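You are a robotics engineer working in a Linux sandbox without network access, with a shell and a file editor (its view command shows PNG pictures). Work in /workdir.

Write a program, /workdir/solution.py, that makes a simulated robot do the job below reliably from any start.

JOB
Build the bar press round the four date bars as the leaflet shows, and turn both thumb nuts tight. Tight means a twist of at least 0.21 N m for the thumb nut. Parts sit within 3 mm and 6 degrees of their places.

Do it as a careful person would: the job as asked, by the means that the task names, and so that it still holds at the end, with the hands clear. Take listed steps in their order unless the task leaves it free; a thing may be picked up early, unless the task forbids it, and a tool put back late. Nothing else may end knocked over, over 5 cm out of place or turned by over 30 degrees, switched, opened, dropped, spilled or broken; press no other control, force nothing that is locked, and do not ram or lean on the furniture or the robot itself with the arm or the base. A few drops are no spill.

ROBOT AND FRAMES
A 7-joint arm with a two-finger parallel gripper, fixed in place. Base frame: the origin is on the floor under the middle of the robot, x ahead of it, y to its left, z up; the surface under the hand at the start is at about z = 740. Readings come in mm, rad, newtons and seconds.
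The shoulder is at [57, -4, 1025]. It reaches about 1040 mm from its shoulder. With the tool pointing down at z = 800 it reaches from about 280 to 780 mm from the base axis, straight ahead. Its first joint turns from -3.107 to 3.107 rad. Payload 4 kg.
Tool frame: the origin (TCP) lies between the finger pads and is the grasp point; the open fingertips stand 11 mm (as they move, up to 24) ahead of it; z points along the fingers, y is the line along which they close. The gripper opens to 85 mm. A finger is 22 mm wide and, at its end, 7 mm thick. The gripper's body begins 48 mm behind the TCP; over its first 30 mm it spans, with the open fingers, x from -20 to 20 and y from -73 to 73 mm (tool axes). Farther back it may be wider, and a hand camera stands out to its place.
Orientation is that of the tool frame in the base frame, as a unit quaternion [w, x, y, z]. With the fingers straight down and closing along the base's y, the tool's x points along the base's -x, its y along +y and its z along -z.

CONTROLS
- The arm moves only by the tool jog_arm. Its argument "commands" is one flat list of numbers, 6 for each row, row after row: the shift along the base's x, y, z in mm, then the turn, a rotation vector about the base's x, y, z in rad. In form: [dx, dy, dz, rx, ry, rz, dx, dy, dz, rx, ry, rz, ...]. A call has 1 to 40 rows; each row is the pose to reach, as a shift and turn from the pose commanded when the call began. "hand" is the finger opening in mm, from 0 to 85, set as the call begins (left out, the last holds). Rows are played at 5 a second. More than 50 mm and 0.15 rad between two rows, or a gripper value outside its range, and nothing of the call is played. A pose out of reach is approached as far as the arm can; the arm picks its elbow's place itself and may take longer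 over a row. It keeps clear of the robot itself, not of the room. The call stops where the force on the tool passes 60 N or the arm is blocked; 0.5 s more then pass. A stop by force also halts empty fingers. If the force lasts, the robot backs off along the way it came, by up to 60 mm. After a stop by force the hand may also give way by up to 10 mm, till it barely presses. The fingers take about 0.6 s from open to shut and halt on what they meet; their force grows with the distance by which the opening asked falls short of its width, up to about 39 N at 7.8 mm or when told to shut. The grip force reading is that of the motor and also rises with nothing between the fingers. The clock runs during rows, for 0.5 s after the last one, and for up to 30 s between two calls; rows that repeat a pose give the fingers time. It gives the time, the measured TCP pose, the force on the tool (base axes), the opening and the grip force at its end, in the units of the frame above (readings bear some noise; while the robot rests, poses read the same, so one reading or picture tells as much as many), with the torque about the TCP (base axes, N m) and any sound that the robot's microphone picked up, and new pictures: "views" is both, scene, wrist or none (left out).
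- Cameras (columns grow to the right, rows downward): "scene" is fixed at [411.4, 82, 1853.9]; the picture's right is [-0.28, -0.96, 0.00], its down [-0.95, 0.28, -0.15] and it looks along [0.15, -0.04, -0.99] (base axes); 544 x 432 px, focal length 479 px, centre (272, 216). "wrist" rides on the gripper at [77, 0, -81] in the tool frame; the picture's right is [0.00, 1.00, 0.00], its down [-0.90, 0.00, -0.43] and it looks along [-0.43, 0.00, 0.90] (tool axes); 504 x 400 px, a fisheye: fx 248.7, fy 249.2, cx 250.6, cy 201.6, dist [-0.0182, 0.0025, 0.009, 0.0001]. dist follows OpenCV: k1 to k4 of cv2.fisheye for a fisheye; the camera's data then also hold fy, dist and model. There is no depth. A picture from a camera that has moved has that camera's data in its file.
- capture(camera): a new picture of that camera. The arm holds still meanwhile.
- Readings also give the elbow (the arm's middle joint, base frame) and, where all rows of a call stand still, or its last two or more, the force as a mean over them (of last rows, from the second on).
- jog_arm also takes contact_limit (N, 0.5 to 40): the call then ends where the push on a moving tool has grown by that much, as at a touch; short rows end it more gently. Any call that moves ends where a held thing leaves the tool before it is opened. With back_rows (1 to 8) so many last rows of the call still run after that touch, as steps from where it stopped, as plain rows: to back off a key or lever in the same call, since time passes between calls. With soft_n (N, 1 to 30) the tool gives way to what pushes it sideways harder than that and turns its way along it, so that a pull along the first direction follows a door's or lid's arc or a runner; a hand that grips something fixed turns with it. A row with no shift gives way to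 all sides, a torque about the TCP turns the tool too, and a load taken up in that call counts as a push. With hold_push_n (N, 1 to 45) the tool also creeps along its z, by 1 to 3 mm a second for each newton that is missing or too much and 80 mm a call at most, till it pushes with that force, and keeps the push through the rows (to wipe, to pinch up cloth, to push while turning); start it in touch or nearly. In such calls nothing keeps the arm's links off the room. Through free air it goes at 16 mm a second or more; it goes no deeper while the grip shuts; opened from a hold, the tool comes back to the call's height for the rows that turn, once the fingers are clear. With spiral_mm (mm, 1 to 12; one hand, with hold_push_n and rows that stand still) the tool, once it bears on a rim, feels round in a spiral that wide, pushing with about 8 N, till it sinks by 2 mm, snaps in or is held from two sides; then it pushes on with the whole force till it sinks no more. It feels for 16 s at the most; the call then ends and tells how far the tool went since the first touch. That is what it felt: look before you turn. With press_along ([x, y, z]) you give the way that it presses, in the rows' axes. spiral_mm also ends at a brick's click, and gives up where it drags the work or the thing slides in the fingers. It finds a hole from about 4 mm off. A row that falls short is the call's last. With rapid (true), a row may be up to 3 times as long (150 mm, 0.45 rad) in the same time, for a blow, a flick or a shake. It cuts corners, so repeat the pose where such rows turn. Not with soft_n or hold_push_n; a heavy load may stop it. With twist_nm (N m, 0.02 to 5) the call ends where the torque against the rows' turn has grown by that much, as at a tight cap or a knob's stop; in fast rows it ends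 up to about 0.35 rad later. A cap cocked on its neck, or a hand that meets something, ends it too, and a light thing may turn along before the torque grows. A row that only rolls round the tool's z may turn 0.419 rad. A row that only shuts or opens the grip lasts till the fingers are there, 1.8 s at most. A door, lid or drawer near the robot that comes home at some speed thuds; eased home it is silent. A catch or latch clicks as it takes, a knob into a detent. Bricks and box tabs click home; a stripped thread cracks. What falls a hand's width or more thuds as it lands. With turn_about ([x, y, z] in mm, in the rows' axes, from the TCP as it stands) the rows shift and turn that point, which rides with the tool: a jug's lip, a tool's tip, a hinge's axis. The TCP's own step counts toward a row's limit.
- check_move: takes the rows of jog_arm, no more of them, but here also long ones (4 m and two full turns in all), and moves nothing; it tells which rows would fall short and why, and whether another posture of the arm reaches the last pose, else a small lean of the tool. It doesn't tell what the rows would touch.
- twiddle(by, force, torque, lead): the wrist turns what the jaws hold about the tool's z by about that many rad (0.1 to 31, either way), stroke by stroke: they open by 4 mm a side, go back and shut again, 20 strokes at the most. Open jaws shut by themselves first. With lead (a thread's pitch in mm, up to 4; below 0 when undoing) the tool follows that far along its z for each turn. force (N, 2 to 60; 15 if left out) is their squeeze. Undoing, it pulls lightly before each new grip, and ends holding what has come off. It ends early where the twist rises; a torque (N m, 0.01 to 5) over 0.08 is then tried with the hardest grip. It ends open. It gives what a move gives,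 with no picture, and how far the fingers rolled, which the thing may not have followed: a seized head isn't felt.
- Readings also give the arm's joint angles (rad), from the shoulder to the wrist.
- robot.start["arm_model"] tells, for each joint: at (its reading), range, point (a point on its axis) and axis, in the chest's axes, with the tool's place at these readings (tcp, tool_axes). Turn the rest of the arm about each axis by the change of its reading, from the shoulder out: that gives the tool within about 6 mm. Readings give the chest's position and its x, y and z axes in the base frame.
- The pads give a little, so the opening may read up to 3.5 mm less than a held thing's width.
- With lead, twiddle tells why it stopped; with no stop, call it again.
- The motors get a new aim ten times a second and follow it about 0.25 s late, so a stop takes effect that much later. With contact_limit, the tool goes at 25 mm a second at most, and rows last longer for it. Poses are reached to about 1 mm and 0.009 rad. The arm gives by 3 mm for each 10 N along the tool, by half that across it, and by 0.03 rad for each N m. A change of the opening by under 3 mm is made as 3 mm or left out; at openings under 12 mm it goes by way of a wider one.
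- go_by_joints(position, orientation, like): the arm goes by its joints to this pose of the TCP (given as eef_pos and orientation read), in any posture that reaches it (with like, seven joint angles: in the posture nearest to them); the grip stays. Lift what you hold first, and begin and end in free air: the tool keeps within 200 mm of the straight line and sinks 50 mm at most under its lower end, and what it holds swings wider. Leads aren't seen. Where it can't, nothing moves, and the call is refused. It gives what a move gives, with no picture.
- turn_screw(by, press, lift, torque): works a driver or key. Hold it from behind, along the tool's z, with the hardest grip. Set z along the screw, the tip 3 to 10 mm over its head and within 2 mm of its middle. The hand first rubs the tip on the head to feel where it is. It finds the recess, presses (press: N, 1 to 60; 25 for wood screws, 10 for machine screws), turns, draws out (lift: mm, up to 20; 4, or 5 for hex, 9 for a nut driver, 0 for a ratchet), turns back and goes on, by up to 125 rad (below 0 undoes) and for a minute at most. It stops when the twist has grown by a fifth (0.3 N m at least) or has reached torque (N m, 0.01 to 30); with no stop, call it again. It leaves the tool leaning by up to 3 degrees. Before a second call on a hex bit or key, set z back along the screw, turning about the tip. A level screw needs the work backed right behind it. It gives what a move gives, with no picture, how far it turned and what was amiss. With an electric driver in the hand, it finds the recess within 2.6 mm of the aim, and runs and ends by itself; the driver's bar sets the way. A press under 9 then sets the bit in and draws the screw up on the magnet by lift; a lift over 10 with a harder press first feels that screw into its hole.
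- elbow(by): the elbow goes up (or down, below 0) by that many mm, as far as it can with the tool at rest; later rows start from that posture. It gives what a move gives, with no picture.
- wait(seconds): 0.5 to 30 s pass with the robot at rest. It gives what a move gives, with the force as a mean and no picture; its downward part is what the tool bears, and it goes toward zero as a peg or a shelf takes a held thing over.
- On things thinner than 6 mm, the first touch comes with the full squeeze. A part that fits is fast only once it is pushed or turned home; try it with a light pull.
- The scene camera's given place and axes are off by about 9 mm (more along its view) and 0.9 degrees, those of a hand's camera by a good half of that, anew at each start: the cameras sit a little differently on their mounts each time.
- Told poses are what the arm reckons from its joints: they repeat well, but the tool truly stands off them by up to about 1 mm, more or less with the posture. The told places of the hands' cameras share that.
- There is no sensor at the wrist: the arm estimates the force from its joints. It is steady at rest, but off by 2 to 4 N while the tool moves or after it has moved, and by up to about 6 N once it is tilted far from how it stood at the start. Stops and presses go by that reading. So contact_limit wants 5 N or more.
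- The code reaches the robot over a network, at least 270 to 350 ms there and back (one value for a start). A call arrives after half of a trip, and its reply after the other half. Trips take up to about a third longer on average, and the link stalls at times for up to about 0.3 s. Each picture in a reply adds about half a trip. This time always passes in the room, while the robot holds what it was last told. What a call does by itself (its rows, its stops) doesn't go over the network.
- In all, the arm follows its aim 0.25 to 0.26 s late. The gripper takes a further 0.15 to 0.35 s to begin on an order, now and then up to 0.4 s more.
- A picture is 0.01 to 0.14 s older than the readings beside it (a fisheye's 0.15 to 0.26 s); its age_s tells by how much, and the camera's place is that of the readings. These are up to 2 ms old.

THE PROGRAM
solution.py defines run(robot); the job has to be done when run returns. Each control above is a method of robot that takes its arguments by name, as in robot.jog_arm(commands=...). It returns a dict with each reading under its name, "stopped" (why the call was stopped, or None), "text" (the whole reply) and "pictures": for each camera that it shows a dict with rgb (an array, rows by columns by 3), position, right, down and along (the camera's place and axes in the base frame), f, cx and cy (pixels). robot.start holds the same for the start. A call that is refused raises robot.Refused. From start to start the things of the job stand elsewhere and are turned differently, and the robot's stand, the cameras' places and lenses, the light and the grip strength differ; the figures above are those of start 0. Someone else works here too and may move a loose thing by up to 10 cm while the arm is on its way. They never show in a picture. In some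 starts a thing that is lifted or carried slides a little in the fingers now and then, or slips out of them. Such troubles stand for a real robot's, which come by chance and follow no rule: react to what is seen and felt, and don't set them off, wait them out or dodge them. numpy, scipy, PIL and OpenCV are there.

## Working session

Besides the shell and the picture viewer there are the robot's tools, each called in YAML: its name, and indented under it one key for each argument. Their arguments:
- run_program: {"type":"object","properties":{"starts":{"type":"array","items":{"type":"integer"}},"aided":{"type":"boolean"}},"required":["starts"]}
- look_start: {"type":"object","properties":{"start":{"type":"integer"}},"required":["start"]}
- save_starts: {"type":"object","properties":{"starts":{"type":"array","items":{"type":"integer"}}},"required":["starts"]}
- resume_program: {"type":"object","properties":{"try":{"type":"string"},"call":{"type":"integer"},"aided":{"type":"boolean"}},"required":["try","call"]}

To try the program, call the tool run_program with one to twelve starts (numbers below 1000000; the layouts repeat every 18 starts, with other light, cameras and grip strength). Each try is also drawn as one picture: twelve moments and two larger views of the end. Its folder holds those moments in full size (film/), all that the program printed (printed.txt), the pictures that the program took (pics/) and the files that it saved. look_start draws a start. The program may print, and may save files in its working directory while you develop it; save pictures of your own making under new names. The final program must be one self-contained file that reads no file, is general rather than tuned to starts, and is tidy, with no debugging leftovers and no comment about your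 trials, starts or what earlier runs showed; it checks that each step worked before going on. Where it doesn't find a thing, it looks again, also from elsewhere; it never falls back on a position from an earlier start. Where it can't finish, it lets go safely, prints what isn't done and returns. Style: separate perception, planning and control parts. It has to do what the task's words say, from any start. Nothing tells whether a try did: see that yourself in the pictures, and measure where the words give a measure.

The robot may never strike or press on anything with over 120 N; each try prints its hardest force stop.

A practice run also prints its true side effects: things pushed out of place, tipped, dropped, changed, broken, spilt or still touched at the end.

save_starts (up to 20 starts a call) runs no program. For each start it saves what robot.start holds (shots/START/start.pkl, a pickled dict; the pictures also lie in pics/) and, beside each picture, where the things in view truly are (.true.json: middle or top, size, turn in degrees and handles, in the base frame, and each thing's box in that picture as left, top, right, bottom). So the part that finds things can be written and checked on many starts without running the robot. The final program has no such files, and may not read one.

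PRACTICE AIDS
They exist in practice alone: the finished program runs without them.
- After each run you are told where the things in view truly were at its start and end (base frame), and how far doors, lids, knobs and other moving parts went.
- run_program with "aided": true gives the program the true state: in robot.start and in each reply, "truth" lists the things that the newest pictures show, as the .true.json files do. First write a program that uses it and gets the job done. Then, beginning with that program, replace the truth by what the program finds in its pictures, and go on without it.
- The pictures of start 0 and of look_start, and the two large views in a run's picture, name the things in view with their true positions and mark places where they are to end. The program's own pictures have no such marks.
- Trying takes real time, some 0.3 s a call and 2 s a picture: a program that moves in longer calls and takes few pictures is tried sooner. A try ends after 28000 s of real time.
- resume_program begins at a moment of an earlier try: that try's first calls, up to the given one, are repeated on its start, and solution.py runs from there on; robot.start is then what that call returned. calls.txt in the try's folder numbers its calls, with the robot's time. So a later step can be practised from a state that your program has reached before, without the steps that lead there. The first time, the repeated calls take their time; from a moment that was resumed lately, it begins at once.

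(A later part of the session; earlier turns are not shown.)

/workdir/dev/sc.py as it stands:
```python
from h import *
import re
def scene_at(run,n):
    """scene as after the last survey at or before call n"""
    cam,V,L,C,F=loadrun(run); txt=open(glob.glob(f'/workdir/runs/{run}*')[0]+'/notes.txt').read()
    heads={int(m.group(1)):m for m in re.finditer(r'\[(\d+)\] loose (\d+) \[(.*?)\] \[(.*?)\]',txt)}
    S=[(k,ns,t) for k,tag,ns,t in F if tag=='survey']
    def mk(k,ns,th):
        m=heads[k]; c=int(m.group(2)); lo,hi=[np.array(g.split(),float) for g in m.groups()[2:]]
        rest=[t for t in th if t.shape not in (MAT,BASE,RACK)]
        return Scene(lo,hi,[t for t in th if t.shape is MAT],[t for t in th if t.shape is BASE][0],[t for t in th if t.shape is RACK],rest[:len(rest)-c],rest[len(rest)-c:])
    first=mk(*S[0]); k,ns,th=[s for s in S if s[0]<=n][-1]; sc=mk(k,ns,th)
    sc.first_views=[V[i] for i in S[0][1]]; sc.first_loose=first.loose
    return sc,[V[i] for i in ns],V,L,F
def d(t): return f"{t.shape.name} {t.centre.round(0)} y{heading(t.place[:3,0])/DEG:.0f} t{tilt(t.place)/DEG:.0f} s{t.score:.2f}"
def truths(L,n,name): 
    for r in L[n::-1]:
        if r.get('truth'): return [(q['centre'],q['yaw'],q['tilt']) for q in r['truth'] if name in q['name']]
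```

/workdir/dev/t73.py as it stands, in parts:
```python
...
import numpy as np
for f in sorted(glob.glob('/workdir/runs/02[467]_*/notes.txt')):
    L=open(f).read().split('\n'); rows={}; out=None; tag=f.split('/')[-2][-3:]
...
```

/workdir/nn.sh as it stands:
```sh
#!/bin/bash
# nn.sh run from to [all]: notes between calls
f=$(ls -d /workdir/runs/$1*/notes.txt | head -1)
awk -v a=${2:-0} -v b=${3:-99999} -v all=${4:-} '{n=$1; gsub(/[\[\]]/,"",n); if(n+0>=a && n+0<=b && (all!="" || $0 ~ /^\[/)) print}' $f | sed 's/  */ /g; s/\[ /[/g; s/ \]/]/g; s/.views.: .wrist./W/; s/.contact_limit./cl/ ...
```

```bash
cd /workdir && ls runs | tail -13 && cat dev/t72.py && grep -c "PULL FAILS" runs/030_*/notes.txt | tr '\n' ' ' && for f in runs/030_*/notes.txt; do echo -n "$(basename $(dirname $f)) "; grep " twi " $f | grep "'force': 60" | awk '{ if ($0 ~ /rose to the torque/) printf "T"; else printf "." } END {print ""}'; done
```

```text
029_start150
030_start154
030_start155
030_start156
030_start157
030_start158
030_start159
030_start160
030_start161
030_start162
030_start163
030_start164
030_start165
from h import *
ims=[]
for run in sorted(glob.glob(f'/workdir/runs/{sys.argv[1]}_*')):
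    cam,V,L,C,F=loadrun(run)
    nuts=[th for n,tag,ns,th in F if tag=='press'][-1]; nuts=[t for t in nuts if t.shape is NUT]
    ks=sorted(V)[-6:]
    for t in nuts:
        v=min((V[k] for k in ks),key=lambda v:np.linalg.norm(v.pixels(t.centre)-(250,170)))
        c=np.clip(v.pixels(t.centre).astype(int),(40,40),(464,360))
        im=cv2.resize(v.rgb[c[1]-40:c[1]+40,c[0]-40:c[0]+40],None,fx=2.6,fy=2.6,interpolation=cv2.INTER_CUBIC); cv2.putText(im,run[-3:],(3,15),0,.5,(255,255,255),1); ims.append(im)
    del cam,V,L,C,F
save(ims,'/workdir/tmp/a.png',6)
runs/030_start154/notes.txt:0 runs/030_start155/notes.txt:0 runs/030_start156/notes.txt:0 runs/030_start157/notes.txt:0 runs/030_start158/notes.txt:0 runs/030_start159/notes.txt:0 runs/030_start160/notes.txt:0 runs/030_start161/notes.txt:0 runs/030_start162/notes.txt:0 runs/030_start163/notes.txt:0 runs/030_start164/notes.txt:0 runs/030_start165/notes.txt:0 030_start154 ....TTTT
030_start155 .TTTTT
030_start156 ...TTTTT
030_start157 .T.T.T.TTTTT
030_start158 T.T.T.T.TTTT
030_start159 T.T.TTTT
030_start160 ...TTTTT
030_start161 ....TTTT
030_start162 T.T.T.T.TTTT
030_start163 ....TTTT
030_start164 ...TTTTT
030_start165 .....TT.TT.TT.TTTT
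```

```bash
cd /workdir/dev && python3 t72.py 030 && ls -la ../tmp/a.png && sed -i 's#02\[467\]_\*#030_*#' t73.py && python3 t73.py | cut -c1-150
```

```text
-rw-r--r-- 1 agent agent 1230277 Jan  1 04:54 ../tmp/a.png
154 57.9(1,d0.4)T 55.7(1,d0.8)T OK
154 57.9(5,d0.4) 55.2(4,d0.3) OK
155 58.0(1,d1.0)T 56.2(-0,d0.3)T OK
155 58.3(2,d0.3)T 55.6(1,d0.0)T OK
156 57.6(2,d1.2)T 56.3(-2,d0.9)T 56.4(2,d0.4)T 58.3(0,d0.1)T S55.2(7) h55.2 OK
156 58.0(2,d0.8)T 55.8(-0,d0.3)T OK
157 58.5(1,d0.4)T 56.3(0,d0.2)T OK
157 58.3(2,d0.2)T 55.9(1,d0.9)T OK
158 58.0(2,d0.4)T 55.2(2,d0.5)T OK
158 58.3(2,d0.1)T 55.8(-1,d0.1)T OK
159 57.8(2,d0.1)T 55.3(-1,d0.8)T OK
159 57.2(1,d0.2)T 55.2(2,d0.6)T OK
160 57.5(1,d0.1)T 56.0(0,d1.0)T OK
160 58.5(3,d0.2)T 55.7(2,d1.1)T OK
161 57.7(1,d0.4)T 55.1(2,d1.0)T OK
161 57.6(0,d1.1)T 55.6(-2,d0.3)T OK
162 58.2(1,d1.0)T 55.9(2,d0.3)T OK
162 57.5(2,d0.3)T 55.5(1,d0.6)T OK
163 58.2(0,d0.4)T 56.4(1,d0.7)T OK
163 58.2(-0,d0.7)T 55.9(3,d0.4)T OK
164 58.2(2,d1.0)T 55.9(-1,d0.8)T OK
164 57.6(1,d0.6)T 57.2(1,d0.3)T S54.5(2)* h54.5 OK
165 57.8(1,d0.8)T 55.5(1,d1.0)T OK
165 57.2(1,d0.4)T 55.6(1,d0.7)T OK
```

View /workdir/tmp/a.png

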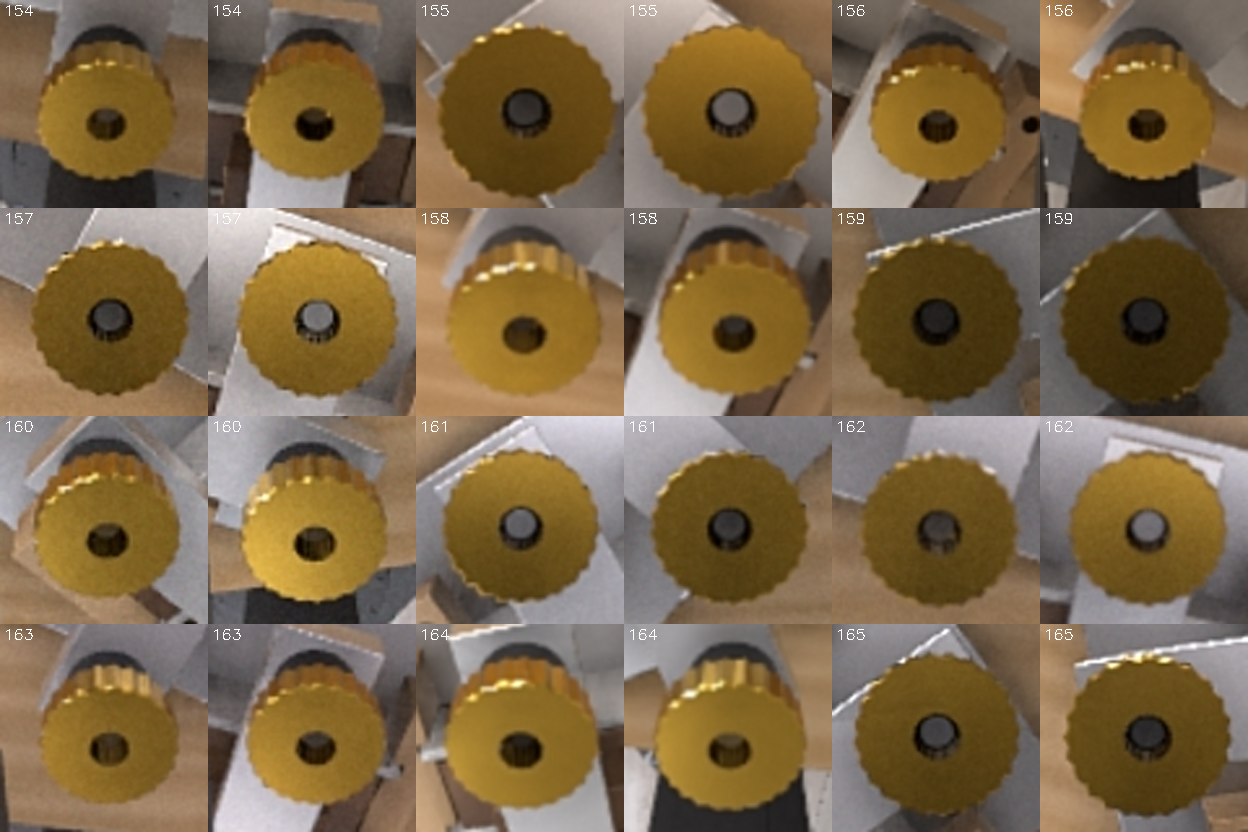

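```bash
cd /workdir && grep " twi " runs/030_start165/notes.txt | sed 's/  */ /g' | sed -E 's/-> \[([^]]*)\].*q7 [-0-9.]+ /[\1] /' | cut -c1-150 | tail -19; echo; grep -n "TROUBLE\|=====\|PUT ASIDE" runs/030_start158/notes.txt | head -30 | cut -c1-150; echo; grep -n "TROUBLE\|===== nut\|PUT ASIDE" runs/030_start156/notes.txt | cut -c1-150
```

```text
 419 twi 1351s {'by': 2.7, 'lead': 1.2, 'torque': 0.3, 'force': 15} [408.3, 175.3, 865.2] 2.688 TEXT mean force: [0.58, 0.31, -1.42] torque: [0.17, 0.
 427 twi 1377s {'by': 2.5, 'lead': 1.2, 'torque': 0.3, 'force': 60} [533.7, 0.1, 861.4] 2.513 TEXT mean force: [1.15, -0.3, -1.22] torque: [0.26, 0.18
 433 twi 1399s {'by': 2.5, 'lead': 1.2, 'torque': 0.3, 'force': 60} [407.9, 175.4, 862.2] 2.513 TEXT mean force: [-0.44, 0.65, -0.91] torque: [0.19, -
 438 twi 1418s {'by': 2.5, 'lead': 1.2, 'torque': 0.3, 'force': 60} [533.8, 0.2, 861.2] 2.513 TEXT mean force: [-0.7, -0.62, 0.03] torque: [0.34, -0.0
 444 twi 1440s {'by': 2.5, 'lead': 1.2, 'torque': 0.3, 'force': 60} [407.9, 175.8, 860.9] 2.513 TEXT mean force: [-0.3, 0.77, -1.17] torque: [0.02, 0.
 449 twi 1461s {'by': 2.5, 'lead': 1.2, 'torque': 0.3, 'force': 60} [533.9, 0.3, 860.4] 2.513 TEXT mean force: [0.46, 0.07, -2.01] torque: [0.05, 0.19
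 455 twi 1489s {'by': 2.5, 'lead': 1.2, 'torque': 0.3, 'force': 60} [407.3, 175.5, 861.2] the twist at the wrist rose to the torque asked for 0.367 TE
 460 twi 1511s {'by': 2.5, 'lead': 1.2, 'torque': 0.3, 'force': 60} [533.6, 0.0, 860.3] the twist at the wrist rose to the torque asked for 0.0 TEXT m
 465 twi 1539s {'by': 2.5, 'lead': 1.2, 'torque': 0.3, 'force': 60} [407.6, 175.2, 861.6] 2.513 TEXT mean force: [-0.44, 1.16, -1.25] torque: [0.1, -0
 470 twi 1563s {'by': 2.5, 'lead': 1.2, 'torque': 0.3, 'force': 60} [533.7, 0.1, 858.5] the twist at the wrist rose to the torque asked for 0.017 TEXT
 475 twi 1586s {'by': 2.5, 'lead': 1.2, 'torque': 0.3, 'force': 60} [408.0, 175.3, 861.5] the twist at the wrist rose to the torque asked for 0.384 TE
 480 twi 1613s {'by': 2.5, 'lead': 1.2, 'torque': 0.3, 'force': 60} [533.6, -0.1, 860.0] 2.513 TEXT mean force: [-0.49, -0.07, -0.39] torque: [0.03, 0
 486 twi 1641s {'by': 2.5, 'lead': 1.2, 'torque': 0.3, 'force': 60} [407.5, 175.4, 861.2] the twist at the wrist rose to the torque asked for 0.384 TE
 491 twi 1663s {'by': 2.5, 'lead': 1.2, 'torque': 0.3, 'force': 60} [533.2, 0.3, 859.8] the twist at the wrist rose to the torque asked for 0.017 TEXT
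 496 twi 1682s {'by': 2.5, 'lead': 1.2, 'torque': 0.3, 'force': 60} [408.0, 176.1, 860.5] 2.513 TEXT mean force: [-0.2, 0.6, -0.83] torque: [-0.01, -0
 501 twi 1706s {'by': 2.5, 'lead': 1.2, 'torque': 0.2, 'force': 60} [532.9, 0.0, 860.0] the twist at the wrist rose to the torque asked for 0.017 TEXT
 506 twi 1729s {'by': 2.5, 'lead': 1.2, 'torque': 0.2, 'force': 60} [407.7, 175.4, 861.6] the twist at the wrist rose to the torque asked for 0.367 TE
 511 twi 1750s {'by': 2.5, 'lead': 1.2, 'torque': 0.2, 'force': 60} [533.4, 0.4, 860.3] the twist at the wrist rose to the torque asked for 0.035 TEXT
 516 twi 1774s {'by': 2.5, 'lead': 1.2, 'torque': 0.2, 'force': 60} [407.4, 175.3, 861.6] the twist at the wrist rose to the torque asked for 0.367 TE

19:[16] ===== wall
51:[35] ===== wall
52:[35] TROUBLE no wall is to be seen
66:[45] ===== wall
70:[47] TROUBLE the wall isn't where it was
84:[57] ===== wall
88:[59] TROUBLE there was no way to take the wall as it lay
102:[69] ===== wall
114:[77] TROUBLE the wall isn't held as it should be (opening 0.0 mm)
128:[87] ===== wall
140:[95] PUT ASIDE
150:[102] ===== wall
156:[105] TROUBLE the arm didn't get there
170:[115] ===== wall
182:[123] PUT ASIDE
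192:[130] ===== wall
226:[151] ===== plate
257:[169] ===== plate
288:[187] ===== plate
319:[205] ===== plate
350:[223] ===== plate
382:[242] ===== bar
423:[269] ===== bar
464:[296] ===== bar
505:[323] ===== bar
544:[348] ===== block
580:[365] ===== block
614:[382] ===== block
646:[400] ===== block
675:[417] ===== beam

383:[243] PUT ASIDE
661:[402] ===== nut
713:[433] ===== nut
726:[442] PUT ASIDE
737:[450] ===== nut
741:[452] TROUBLE the nut isn't where it was
755:[462] ===== nut
765:[468] TROUBLE the nut isn't held as it should be (opening 0.0 mm)
781:[480] ===== nut
793:[488] PUT ASIDE
803:[495] ===== nut
815:[503] PUT ASIDE
826:[511] ===== nut
```

```bash
cd /workdir && W=330 ./nn.sh 030_start158 0 151 | cut -c1-330 | head -70
```

```text
[16] calib base 638.8 90.4 791.0 y164.9 t0.0 s0.65 [65.18 -2.37 -70.1] [-0.1 -0.01 -0.39] 
[16] loose 19 [400.53 -453.5] [830.5 565.] mat 603.9 -189.1 743.9 y178.0 t0.0 s0.64; mat 598.4 420.2 744.0 y0.1 t0.0 s0.54; rack 607.4 420.9 752.8 y90.0 t0.0 s0.64; base 638.8 90.4 791.0 y164.9 t0.0 s0.65; plate 608.0 377.8 763.4 y-180.0 t0.0 s0.71; nut 440.0 -202.7 752.0 y0.6 t36.4 s0.81; plate 607.7 333.5 763.4 y0.4 t0.0 s0.68
[16] ===== wall
[18] settle wall 738.2 420.8 762.5 y90.0 t0.0 s0.59 
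[18] plan cost 22.8 open 39 at [0. -0. 8.] lean 8.0 tool lean 17.0 16 None 2.1s
[20] settle wall 738.1 420.7 762.3 y90.0 t0.1 s0.59 
[25] held wall 626.9 42.5 868.9 y-15.0 t0.4 s0.62 d [0.42 0.13 1.45] [-0.21 -0.57 -0.2] 
[25] press True moved [-0.02 0.23 0.1] base 638.8 90.5 791.1 y164.7 t0.1 s0.65
[26] held wall 625.7 45.1 791.8 y-15.6 t0.2 s0.65 d [0.34 0.03 1.49] [-0.21 -0.59 -0.07] 
[26] press True moved [0.22 -0.27 0.15] base 639.1 90.3 791.3 y164.8 t0.1 s0.65
[29] held wall 627.0 43.6 774.7 y-15.1 t0.2 s0.72 d [0.32 0.09 1.47] [-0.18 -0.56 -0.05] 
[29] height 9.8 [0.59 -0.25]
[30] height 0.4 [0.48 -0.08]
[35] press True moved [0.19 0.01 -0.07] base 639.3 90.3 791.2 y164.9 t0.2 s0.65
[35] SEATED wall 626.9 43.6 764.8 y-15.3 t0.2 s0.78 off [0.22 -0.34 0.02] 
[35] ===== wall
[35] TROUBLE no wall is to be seen
[45] press True moved [0.06 -0.21 -0.1] base 639.1 90.4 791.2 y165.0 t0.0 s0.65
[45] fallen wall 626.8 43.6 764.9 y-15.1 t0.1 s0.70 c0.67 ; wall 564.1 419.7 786.1 y90.1 t96.9 s0.47 c0.35 ; wall 650.6 423.0 772.2 y88.5 t73.8 s0.44 c0.31 
[45] loose 19 [400.53 -453.5] [830.5 565.] mat 603.9 -189.1 743.9 y178.0 t0.0 s0.64; mat 598.4 420.2 744.0 y0.1 t0.0 s0.54; rack 608.0 420.6 752.9 y90.0 t0.0 s0.69; base 639.1 90.4 791.2 y165.0 t0.0 s0.65; wall 626.8 43.6 764.9 y-15.2 t0.2 s0.78; plate 608.0 332.8 763.3 y180.0 t0.0 s0.78; plate 607.7 376.9 763.2 y-180.0 t0.0 s0.
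[45] ===== wall
[47] settle wall 559.1 411.9 767.9 y90.0 t15.3 s0.39 
[47] TROUBLE the wall isn't where it was
[57] press True moved [-0.17 -0.1 -0.17] base 638.9 90.4 791.1 y164.9 t0.0 s0.65
[57] fallen wall 626.6 43.7 764.7 y-15.1 t0.1 s0.69 c0.67 ; wall 626.6 43.7 764.7 y-15.1 t0.1 s0.69 c0.67 
[57] loose 19 [400.53 -453.5] [830.5 565.] mat 603.9 -189.1 743.9 y178.0 t0.0 s0.64; mat 598.4 420.2 744.0 y0.1 t0.0 s0.54; rack 607.4 420.8 752.4 y90.2 t0.0 s0.70; base 638.9 90.4 791.1 y164.9 t0.0 s0.65; wall 626.5 43.7 764.8 y-15.2 t0.2 s0.78; plate 608.2 377.0 763.4 y-179.6 t0.0 s0.74; nut 440.1 -203.0 751.6 y-0.0 t36.6 s0.8
[57] ===== wall
[59] settle wall 569.8 425.0 754.5 y90.0 t102.0 s0.45 
[59] TROUBLE there was no way to take the wall as it lay
[69] press True moved [0.19 0.04 -0.25] base 639.3 90.5 791.2 y164.9 t0.1 s0.65
[69] fallen wall 660.0 42.3 779.9 y167.6 t70.5 s0.31 c0.28 
[69] loose 19 [400.53 -453.5] [830.5 565.] mat 603.9 -189.1 743.9 y178.0 t0.0 s0.64; mat 598.4 420.2 744.0 y0.1 t0.0 s0.54; rack 607.6 420.5 752.9 y90.0 t0.0 s0.62; base 639.3 90.5 791.2 y164.9 t0.1 s0.65; wall 626.9 43.7 764.9 y-15.3 t0.2 s0.78; plate 608.4 332.8 763.8 y-0.2 t0.0 s0.70; nut 439.8 -202.7 751.4 y13.3 t36.6 s0.81;
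[69] ===== wall
[71] settle wall 690.9 420.8 762.0 y-90.0 t0.1 s0.58 
[71] plan cost 10.6 open 37 at [0. 0. 4.] lean 0.0 tool lean 10.0 16 None 0.6s
[73] settle wall 690.7 421.0 761.7 y-90.0 t0.1 s0.60 
[77] TROUBLE the wall isn't held as it should be (opening 0.0 mm)
[87] press True moved [-0.05 0. -0.05] base 639.1 90.6 791.3 y164.9 t0.0 s0.65
[87] fallen wall 731.0 421.6 756.1 y89.8 t90.0 s0.60 c0.52 ; wall 563.5 411.1 790.9 y89.9 t95.9 s0.47 c0.38 ; wall 650.1 407.3 763.8 y90.1 t76.4 s0.53 c0.38 
[87] loose 19 [400.53 -453.5] [830.5 565.] mat 603.9 -189.1 743.9 y178.0 t0.0 s0.64; mat 598.4 420.2 744.0 y0.1 t0.0 s0.54; rack 607.7 420.6 752.9 y90.1 t0.0 s0.64; base 639.1 90.6 791.3 y164.9 t0.0 s0.65; wall 626.7 43.8 764.9 y-15.2 t0.2 s0.78; plate 607.5 333.4 762.9 y-179.9 t1.2 s0.75; nut 440.0 -202.8 751.7 y12.1 t36.8 s0.8
[87] ===== wall
[89] settle wall 731.6 421.5 756.2 y89.6 t89.9 s0.64 
[89] plan cost 75.0 open 46 at [-0.82 -1.99 14.] lean 90.0 tool lean 55.0 28.0 [-1. -0. -0.] 0.7s
[91] settle wall 731.6 421.5 756.3 y89.6 t89.9 s0.66 
[95] PUT ASIDE
[96] held wall 510.7 16.0 951.6 y170.0 t89.9 s0.66 d [0.02 0.06 0.06] [0.04 -0.13 -0.02] 
[97] held wall 510.6 16.6 844.7 y103.3 t89.9 s0.49 d [0.12 0.1 0.07] [0.1 -0.03 -0.03] 
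[102] ===== wall
[104] settle wall 511.6 16.3 835.0 y111.5 t89.9 s0.54 
[104] plan cost 13.4 open 34 at [2.12 0. 16.12] lean 135.0 tool lean 45.0 16.0 [-0. -0. -1.] 1.1s
[105] TROUBLE the arm didn't get there
[115] press True moved [-0.09 -0.11 0.01] base 639.0 90.8 791.0 y165.1 t0.1 s0.65
[115] fallen wall 626.8 43.9 764.4 y-15.1 t0.0 s0.69 c0.66 ; wall 563.9 416.3 777.8 y90.1 t101.6 s0.45 c0.30 ; wall 687.6 27.5 764.6 y-15.2 t0.1 s0.36 c0.26 
[115] loose 19 [400.53 -453.5] [830.5 565.] mat 603.9 -189.1 743.9 y178.0 t0.0 s0.64; mat 598.4 420.2 744.0 y0.1 t0.0 s0.54; rack 607.8 420.7 753.1 y90.0 t0.0 s0.68; base 639.0 90.8 791.0 y165.1 t0.1 s0.65; wall 626.7 43.9 764.7 y-15.1 t0.1 s0.78; plate 608.3 377.3 763.6 y-179.6 t0.0 s0.71; plate 607.8 333.1 763.8 y-179.7 t0.0 s
[115] ===== wall
[117] settle wall 511.7 16.4 835.2 y98.6 t89.9 s0.54 
[117] plan cost 13.8 open 34 at [2.46 0. 15.72] lean 125.0 tool lean 35.0 16.0 [-0. -0. -1.] 1.1s
[119] settle wall 511.7 16.4 835.1 y105.3 t89.9 s0.56 
[123] PUT ASIDE
[124] held wall 490.7 176.9 869.4 y-89.6 t179.9 s0.66 d [-0.06 0.03 0.38] [0.19 -0.25 -0.1] 
[125] held wall 490.1 175.6 763.7 y-90.1 t179.9 s0.62 d [-0.11 0.05 0.44] [0.24 -0.16 -0.07] 
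[130] ===== wall
[133] settle wall 491.8 177.4 754.2 y89.8 t0.1 s0.63 
[133] plan cost 5.7 open 36 at [0. 0. 4.] lean 0.0 tool lean 5.0 16 None 0.2s
[136] settle wall 491.6 177.2 754.0 y89.7 t0.1 s0.62 
[141] held wall 652.3 136.9 871.0 y165.2 t0.3 s0.66 d [0.65 0.04 -0.73] [-0.1 -0.25 -0.19] 
[141] press True moved [0.38 -0.8 -0.25] base 639.3 89.9 790.7 y165.0 t0.0 s0.65
[142] held wall 652.0 136.7 790.9 y165.1 t0.1 s0.61 d [0.67 0.05 -0.69] [-0.12 -0.26 -0.17] 
[142] press True moved [-0.23 0.21 0.38] base 639.1 90.1 791.1 y165.0 t0.1 s0.65
[145] held wall 651.6 136.4 774.3 y164.7 t0.4 s0.65 d [0.66 0.04 -0.67] [-0.13 -0.28 -0.14] 
```

View /workdir/runs/030_start158/film.png

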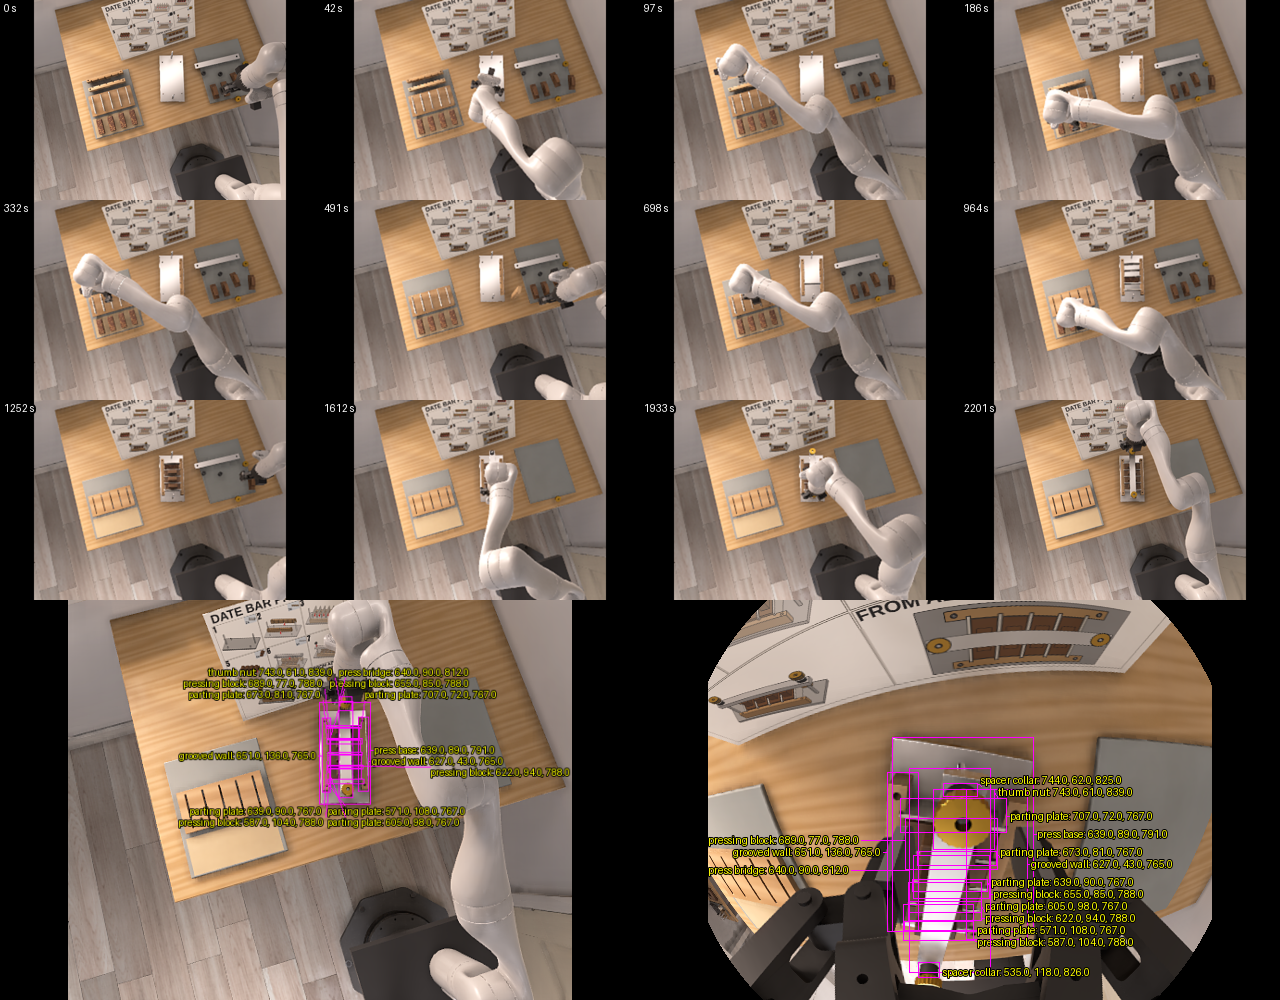

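```bash
cd /workdir/dev && cat h.py | head -70; ls -t | head -20; cat t71.py; cat v.py
```

```text
"""offline harness: exec the src pieces"""
import glob, pickle, sys, time, os
os.environ['OMP_NUM_THREADS']='1'; os.environ['OPENBLAS_NUM_THREADS']='1'
_src=''.join(open(f).read() for f in sorted(glob.glob('/workdir/src/[0-8]*.py')))
open('/workdir/tmp/_all.py','w').write(_src)
sys.path.insert(0,'/workdir/tmp')
from _all import *
import _all
np.set_printoptions(suppress=True,linewidth=200,precision=2)
SURV=[18,19,20,22,25,26,27,28,30,31,33,35]
def load(path):
    L=pickle.load(open(path,'rb')); cam=Camera(L[0]); vs=[]
    for r in L:
        if 'wrist' in r.get('pictures',{}):
            v=View(cam,r); v.r=r; v.rgb=r['pictures']['wrist']['rgb']; vs.append(v)
    return cam,vs,L
def truths(L):
    tr=[]
    for r in L:
        for t in r.get('truth',[]):
            if not any(q['name']==t['name'] and np.linalg.norm(np.subtract(q['centre'],t['centre']))<6 for q in tr): tr.append(t)
    return tr
def desc(t): return f"{t.shape.name:6s} {t.centre[0]:6.1f} {t.centre[1]:6.1f} {t.centre[2]:5.1f} yaw {heading(t.place[:3,0])/DEG:6.1f} tilt {tilt(t.place)/DEG:4.1f} s {t.score:.2f}"
COL={'mat':(255,255,255),'base':(255,0,255),'wall':(0,255,0),'plate':(255,0,0),'bar':(0,255,255),'block':(255,255,0),'beam':(255,0,255),'spacer':(0,255,0),'nut':(0,0,255)}
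def show(v,things,scale=2,crop=None,label=True,others=None,r=12):
    x0,y0,x1,y1=crop or (0,0,504,400)
    im=cv2.resize(v.rgb[y0:y1,x0:x1],None,fx=scale,fy=scale,interpolation=cv2.INTER_CUBIC)
    for t in things:
        P=v.pixels(visible_edges(v,t,in_the_way(v,t,things if others is None else others)).points); c=COL.get(t.shape.name,(255,0,255))
        for u in P: cv2.circle(im,(int(((u[0]-x0+.5)*scale-.5)*16),int(((u[1]-y0+.5)*scale-.5)*16)),r,c,-1,cv2.LINE_AA,4)
        if len(P) and label: u=(P.mean(0)-(x0,y0))*scale; cv2.putText(im,f'{t.score*100:.0f}',(int(u[0])-8,int(u[1])),0,.45,c,1,cv2.LINE_AA)
    return im
def around(v,t,things=None,size=(120,90),scale=3,**kw):
    c=np.clip(v.pixels(t.centre).astype(int),np.array(size)//2,np.array([504,400])-np.array(size)//2)
    return show(v,things or [t],scale,(c[0]-size[0]//2,c[1]-size[1]//2,c[0]+size[0]//2,c[1]+size[1]//2),**kw)
def save(ims,path,cols=2):
    if not isinstance(ims,list): ims=[ims]; cols=1
    h=max(i.shape[0] for i in ims); w=max(i.shape[1] for i in ims); rows=(len(ims)+cols-1)//cols
    W=np.zeros((rows*h,cols*w,3),np.uint8)
    for k,i in enumerate(ims): W[(k//cols)*h:(k//cols)*h+i.shape[0],(k%cols)*w:(k%cols)*w+i.shape[1]]=i
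    cv2.imwrite(path,W[...,::-1])

SH={s.name:s for s in (MAT,RACK,BASE,WALL,PLATE,BAR,BLOCK,BEAM,SPACER,NUT)}
def loadrun(d):
    d=glob.glob(f'/workdir/runs/{d}*')[0] if not d.startswith('/') else d
    cam,vs,L=load(d+'/log.pkl'); C,F,S=pickle.load(open(d+'/dbg.pkl','rb'))
    cam.mount=S['mount']; cam.wood=S['wood']; V={v.r['n']:v for v in vs}
    F=[(n,tag,ns,[Thing(SH[a],b,c) for a,b,c in th]) for n,tag,ns,th in F]
    return cam,V,L,C,F
t73.py
dbg.py
t74.py
exp1.py
t72.py
t71.py
t70.py
t69.py
e94.py
t68.py
t67.py
t66.py
t65.py
e93.py
sc.py
e92.py
drops.txt
t64.py
e91.py
t63.py
from sc import *
import sys
run=sys.argv[1]
cam,V,L,C,F=loadrun(run); ns=[k for k,tag,_,_ in F if tag=='survey']; del cam,V,L,C,F
for i,n in enumerate(ns):
    sc,vs,V,L,F=scene_at(run,n); old=list(sc.loose); sc.loose=[]
    if i==0: sc.first_views=[]; sc.first_loose=[]; sc.find_loose(vs)
    else:
        built=[t.shape for t in sc.built]; miss=[s for s,c in PARTS.items() for _ in range(c-built.count(s))]
        sc.find_loose(vs,miss[0] if miss else None,[V[n-1],V[n]])
    diff=lambda A,B:[d(t) for t in A if not any(u.shape is t.shape and np.linalg.norm(u.centre-t.centre)<5 and abs(tilt(u.place)-tilt(t.place))<0.3 for u in B)]
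    print(run,n,len(old),len(sc.loose),'old',diff(old,sc.loose),'new',diff(sc.loose,old),flush=True)
    del V,L,F,vs,sc
"""v.py run n1 n2 ... [--c x0,y0,x1,y1] [--s scale] [--raw]: views with the fits made on them"""
from h import *
a=sys.argv[1:]; opt=lambda k,d:(a[a.index(k)+1] if k in a else d)
crop=tuple(map(int,opt('--c','0,0,504,400').split(','))); sc=float(opt('--s',1.5)); cols=int(opt('--n',2))
ns=[]
for x in a[1:]:
    if x.startswith('--'): break
    ns.append(x)
cam,V,L,C,F=loadrun(a[0]); ims=[]
for n in ns:
    raw=n.endswith('r'); n=int(n.rstrip('r')); th={}
    for k,tag,vn,t in F:
        if n in vn and not (tag=='survey' and th): th[tag]=t
    if 'seated' in th: th.pop('press',0)
    im=show(V[n],[] if raw else sum(th.values(),[]),sc,crop,r=10 if sc<3 else 14); cv2.putText(im,str(n),(5,20),0,.7,(255,255,255),2); ims.append(im)
save(ims,'/workdir/tmp/a.png',cols)
```

```bash
cd /workdir && cat src/30_camera.py src/31_fit.py
```

```text
# ======================================================================================================
# Perception: the hand camera
# ======================================================================================================

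def tones(light):
    """Log brightness, red against green and green against blue, from linear RGB."""
    red, green, blue = np.moveaxis(np.log(255 * np.maximum(light, 0) ** (1 / 2.2) + 8), -1, 0)
    return np.stack([(red + green + blue) / 3, red - green, green - blue], -1)


def likeness(colour, tone):
    """How much these tones, taken relative to the table's wood, look like the colour: 0 to 1."""
    bright = tone[..., 0]
    warm = 1 + 1.55 * tone[..., 1] + 2.05 * tone[..., 2]  # 0 for grey, 1 for wood
    red = 0.8 * tone[..., 1] - 0.6 * tone[..., 2]
    if colour == "grey":
        return ramp(warm, 0.7, 0.4) * ramp(bright, -1.0, -0.6)
    if colour == "white":
        return ramp(warm, 0.75, 0.45) * ramp(bright, -0.8, 0.25)
    if colour == "black":
        return ramp(warm, 0.7, 0.4) * ramp(bright, -0.3, -0.7)
    if colour == "brass":
        return ramp(red, -0.05, -0.13)
    if colour == "brown":
        return ramp(red, 0.025, 0.055) * ramp(warm, 0.25, 0.5) * ramp(bright, 0.15, -0.1)
    return ramp(warm, 0.4, 0.65) * ramp(np.abs(red), 0.065, 0.035)


def edge_strength(step):
    """How clear an edge with this step in tone is: 0 to 1."""
    square = (step ** 2) @ np.array([1.0, 2.5, 2.5], np.float32)
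    return square / (square + 0.08 ** 2)


def picture_axes(picture):
    return Rotation.from_matrix(np.column_stack([picture[k] for k in ("right", "down", "along")])).as_matrix()


def tool_place(reply):
    return pose(reply["eef_pos"], Rotation.from_quat(np.roll(reply["orientation"], -1)).as_matrix())


class Camera:
    """The hand camera: its lens, its place on the tool, and the tone in which it shows the table."""

    def __init__(self, start):
        self.lens = start["pictures"]["wrist"]
        self.told_mount = inverse(tool_place(start)) @ pose(self.lens["position"], picture_axes(self.lens))
        self.mount = self.told_mount
        self.wood = None

    def balance(self, views):
        """Takes the table's tone from views that mostly show the table."""
        tone = np.vstack([view.sample for view in views])
        warmth = tone[:, 1] + tone[:, 2]
        warm = tone[warmth > np.percentile(warmth, 98) - 0.2]
        self.wood = np.median(warm, axis=0)

    def pixels(self, points):
        """The pixels of points in the camera's frame."""
        radius = np.hypot(points[..., 0], points[..., 1]) + 1e-9
        angle = np.arctan2(radius, points[..., 2])
        scale = angle * np.polyval([*self.lens["dist"][::-1], 1], angle ** 2) / radius
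        return np.stack([self.lens["f"] * scale * points[..., 0] + self.lens["cx"],
                         self.lens["fy"] * scale * points[..., 1] + self.lens["cy"]], -1)


class View:
    """One picture, with the place of the tool that took it."""

    def __init__(self, camera, reply):
        picture = reply["pictures"]["wrist"]
        self.camera = camera
        self.tool = pose(reply["eef_pos"], picture_axes(picture) @ camera.told_mount[:3, :3].T)
        self.hand = [solid.moved(self.tool, 1.0) for solid in gripper(reply["finger_gap"])]
        self.light = cv2.GaussianBlur((picture["rgb"].astype(np.float32) / 255) ** 2.2, (0, 0), 0.5)
        self.sample = tones(self.light[20:220:4, 80:-80:4]).reshape(-1, 3)

    @property
    def eye(self):
        return self.tool @ self.camera.mount

    def wood(self):
        """The table's tone, as bright as it is in this picture."""
        wood = self.camera.wood
        table = np.abs(self.sample[:, 1:] - wood[1:]).max(1) < 0.04
        bright = np.percentile(self.sample[table, 0], 60) if table.sum() > 200 else wood[0]
        return np.array([bright, wood[1], wood[2]], np.float32)

    def pixels(self, points):
        return self.camera.pixels(apply(inverse(self.eye), points))

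    def margin(self, pixels):
        """How far the pixels lie inside the picture and its lens's circle."""
        half = np.array(self.light.shape[1::-1]) / 2
        off = np.abs(pixels - half)
        return np.minimum((half - off).min(-1), 1.03 * half[0] - np.linalg.norm(off, axis=-1))

    def at(self, pixels):
        pixels = pixels.astype(np.float32)
        return cv2.remap(self.light, pixels[..., 0], pixels[..., 1], cv2.INTER_LINEAR, borderMode=cv2.BORDER_REPLICATE)


# ======================================================================================================
# Perception: fitting models to the edges in pictures
# ======================================================================================================

@dataclass
class Marks:
    """A model's visible edge points in one view, and the picture's edges that lie across each of them."""
    points: np.ndarray
    slopes: np.ndarray  # pixels across the edge for each mm that the point moves
    swell: np.ndarray  # the same for each mm that the model is too lean all round
    offsets: np.ndarray  # pixels from the point to each of the picture's edges
    strengths: np.ndarray
    across: np.ndarray  # which of the points lie on edges that run across the model

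    def motion(self, pivot):
        """Pixels across the edges for each unit of a step in the pivot's frame."""
        turn = pivot[:3, :3]
        return np.hstack([self.slopes @ turn, np.cross(self.points - pivot[:3, 3], self.slopes) @ turn])


def visible_edges(view, thing, screens):
    eye = view.eye[:3, 3]
    edges = thing.shape.edges.moved(thing.place)
    first, second = [((eye - edges.points) * face).sum(1) > 0 for face in (edges.first, edges.second)]
    edges = edges[np.where(edges.smooth | (thing.shape is BAR), first ^ second, first | second)]
    edges = edges[view.margin(view.pixels(edges.points)) > 4]
    for solid in thing.solids(-0.4 - thing.shape.rounding) + view.hand + screens:
        edges = edges[~solid.hides(eye, edges.points)]
    return edges


def in_the_way(view, thing, others):
    """The solids of those other things that can hide a part of this one."""
    eye = view.eye[:3, 3]

    def cone(some):
        ray = some.centre - eye
        return unit(ray), np.arcsin(min(1, some.shape.span / 2 / np.linalg.norm(ray)))

    axis, angle = cone(thing)
    near = [other for other in others
            if other is not thing and np.arccos(min(1, cone(other)[0] @ axis)) < angle + cone(other)[1]]
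    return [solid for other in near for solid in other.solids(-0.4)]


def find_marks(view, thing, others, radius, count):
    """Looks up to radius pixels to both sides of the thing's edges, for the count best edges there."""
    edges = visible_edges(view, thing, in_the_way(view, thing, others))
    if not len(edges.points):
        return Marks(edges.points, edges.points, np.zeros(0), np.zeros((0, count)), np.zeros((0, count)), edges.smooth)
    pixels = view.pixels(edges.points)
    derivative = np.stack([view.pixels(edges.points + 0.1 * axis) - pixels for axis in (X, Y, Z)], -1) / 0.1
    along = unit(np.einsum("nij,nj->ni", derivative, edges.along))
    across = along[:, ::-1] * (-1, 1)
    slopes = np.einsum("nij,ni->nj", derivative, across)
    swell = ((edges.first + edges.second) * slopes).sum(1) / (1 + (edges.first * edges.second).sum(1))
    outward = np.where(swell < 0, -1, 1)[:, None]
    across, slopes = across * outward, slopes * outward

    steps = np.arange(-radius - 2, radius + 2.1, 0.5)
    line = pixels[:, None] + steps[:, None] * across[:, None]
    light = sum(view.at(line + side * along[:, None]) for side in (-1.2, 0, 1.2)) / 3
    change = light[:, 2:] - light[:, :-2]
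    change = np.linalg.norm(change - 0.5 * change.mean(-1, keepdims=True), axis=-1)
    before, middle, after = change[:, 2:-4], change[:, 3:-3], change[:, 4:-2]
    offsets = steps[4:-4] + np.clip(0.25 * (before - after) / np.minimum(before - 2 * middle + after, -1e-9), -1, 1)

    tone = tones(light) - view.wood()
    colour = likeness(thing.shape.colour, tone)
    inside, outside = colour[:, :-8], colour[:, 8:]
    sight = view.eye[:3, 3] - edges.points
    crease = ((sight * edges.first).sum(1) > 0) & ((sight * edges.second).sum(1) > 0)
    suits = np.where(crease[:, None], 0.15 + 0.425 * (inside + outside), (0.15 + 0.85 * inside) * (1 - 0.35 * outside))
    if thing.shape is BAR:  # a speckle has brown beyond it, the bar's outline has not
        beyond = [likeness("brown", tones(view.at(line + far * across[:, None])) - view.wood()) for far in (4, 6, 8)]
        suits = suits * (1 - 0.7 * np.mean(beyond, axis=0)[:, 4:-4])
    strengths = edge_strength(tone[:, 7:-1] - tone[:, 1:-7]) * suits * ((middle >= before) & (middle > after))
    best = np.argsort(-strengths, axis=1)[:, :count]
    offsets, strengths = np.take_along_axis(offsets, best, 1), np.take_along_axis(strengths, best, 1)
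    crosswise = np.abs(edges.along @ thing.place[:3, 0]) < 0.7
    return Marks(edges.points, slopes, np.abs(swell), offsets, strengths, crosswise)


def agreement(motion, offsets, strengths, steps, width):
    """For each step and mark: the weight of the edge that suits it best, and the way left to that edge."""
    gaps = offsets.astype(np.float32) - (steps @ motion.T).astype(np.float32)[..., None]
    weights = strengths.astype(np.float32) / (1 + (gaps / np.float32(width)) ** 2) ** 2
    best = weights.argmax(-1)[..., None]
    return np.take_along_axis(weights, best, -1)[..., 0], np.take_along_axis(gaps, best, -1)[..., 0]


def best_step(motion, offsets, strengths, spread, so_far, widths, tries):
    """The step that lays most marks onto edges, climbing from many starts within the spread."""
    steps = np.random.default_rng(0).normal(size=(tries, len(spread))) * spread - so_far
    steps[0] = 0
    products = (motion[:, :, None] * motion[:, None]).reshape(len(motion), -1)

    def keep_best(count, width, every=1):
        weights, _ = agreement(motion[::every], offsets[::every], strengths[::every], steps, width)
        return steps[np.argsort((((steps + so_far) / spread) ** 2).sum(1) / 2 - every * weights.sum(1))[:count]]

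    steps = keep_best(32, widths[0], 1 + len(motion) // 120)
    for width in widths:
        for _ in range(3):
            weights, gaps = agreement(motion, offsets, strengths, steps, width)
            weights = weights * 2 / width ** 2
            curvature = (weights @ products).reshape(len(steps), len(spread), -1) + np.diag(spread ** -2.0)
            pull = (weights * gaps) @ motion - (steps + so_far) / spread ** 2
            steps = steps + np.linalg.solve(curvature, pull[..., None])[..., 0]
        steps = keep_best(max(1, len(steps) // 2), width)
    return steps[0]


def spread_of(shift, height, lean, turn):
    """How far a guess may be off: sideways and in height in mm, in lean and about z in degrees."""
    return np.array([shift, shift, height, lean * DEG, lean * DEG, turn * DEG]) + 1e-5


def stacked(marks):
    return np.vstack([m.offsets for m in marks]), np.vstack([m.strengths for m in marks])


def fit(things, views, spread, others=(), pivot=None):
    """Moves the things, as one rigid body, onto the views' edges. Gives them anew, each with its score.

    The spread holds in the pivot's frame, or else in the base's axes about the first thing's centre.
    """
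    pivot = pose(things[0].centre) if pivot is None else pivot
    others = [other for other in others if other not in things]
    scale = max(view.camera.lens["f"] / np.linalg.norm(view.eye[:3, 3] - pivot[:3, 3]) for view in views)
    wide = int(np.clip(2 * scale * max(spread[:3].max(), spread[3:].max() * things[0].shape.size.max() / 2), 4, 24))
    total = np.zeros(6)
    for radius, widths, tries in ((wide, (max(2, wide / 4), 2, 1.3), 1500), (4, (1.5, 1), 1), (2, (1,), 1)):
        moved = [Thing(thing.shape, nudged(thing.place, pivot, total)) for thing in things]
        marks = [find_marks(view, thing, moved + others, radius, 2 + radius // 5) for thing in moved for view in views]
        motion = np.vstack([np.column_stack([m.motion(pivot @ pose(total[:3])), m.swell]) for m in marks])
        if len(motion) < 10:
            return moved
        step = best_step(motion, *stacked(marks), np.append(spread, 0.2), np.append(total, 0), widths, tries)
        total = total + step[:6]
    weights = agreement(motion, *stacked(marks), step[None], 2.0)[0][0]
    ends = np.cumsum([len(m.points) for m in marks])[len(views) - 1::len(views)]
    across = np.concatenate([m.across for m in marks])
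    return [Thing(thing.shape, nudged(thing.place, pivot, total), own.sum() / (len(own) + 5), len(own),
                  own[which].sum() / (which.sum() + 5))
            for thing, own, which in zip(things, np.split(weights, ends), np.split(across, ends))]


def joint_score(things):
    return sum(thing.score * thing.seen for thing in things) / (sum(thing.seen for thing in things) + 5)


def calibrate(camera, base, views):
    """Finds the camera's true place on the tool, and with it the base's place, from views of the base."""
    plate = Shape("plate of the base", BASE.colour, BASE.solids[:1])
    plate.edges = plate.edges[plate.edges.points[:, 2] > BASE_TOP - 0.1]
    spread = np.concatenate([spread_of(8, 0, 0, 2), spread_of(5, 5, 0.5, 0.5)])
    total = np.zeros(12)
    place = base.place
    for shape, radius, widths, tries in ((plate, 24, (10, 6, 4), 300), (plate, 10, (4, 3, 2), 1),
                                         (BASE, 4, (2, 1), 1), (BASE, 2, (1,), 1)):
        marks = [find_marks(view, Thing(shape, place), [], radius, 2 + radius // 5) for view in views]
        motion = np.vstack([np.hstack([m.motion(place), -m.motion(view.eye)]) for m, view in zip(marks, views)])
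        step = best_step(motion, *stacked(marks), spread, total, widths, tries)
        total = total + step
        place = base.place @ pose(total[:3], total[3:6])
        camera.mount = camera.told_mount @ pose(total[6:9], total[9:])
    return Thing(BASE, place, float(agreement(motion, *stacked(marks), step[None], 2.0)[0].mean()))
```

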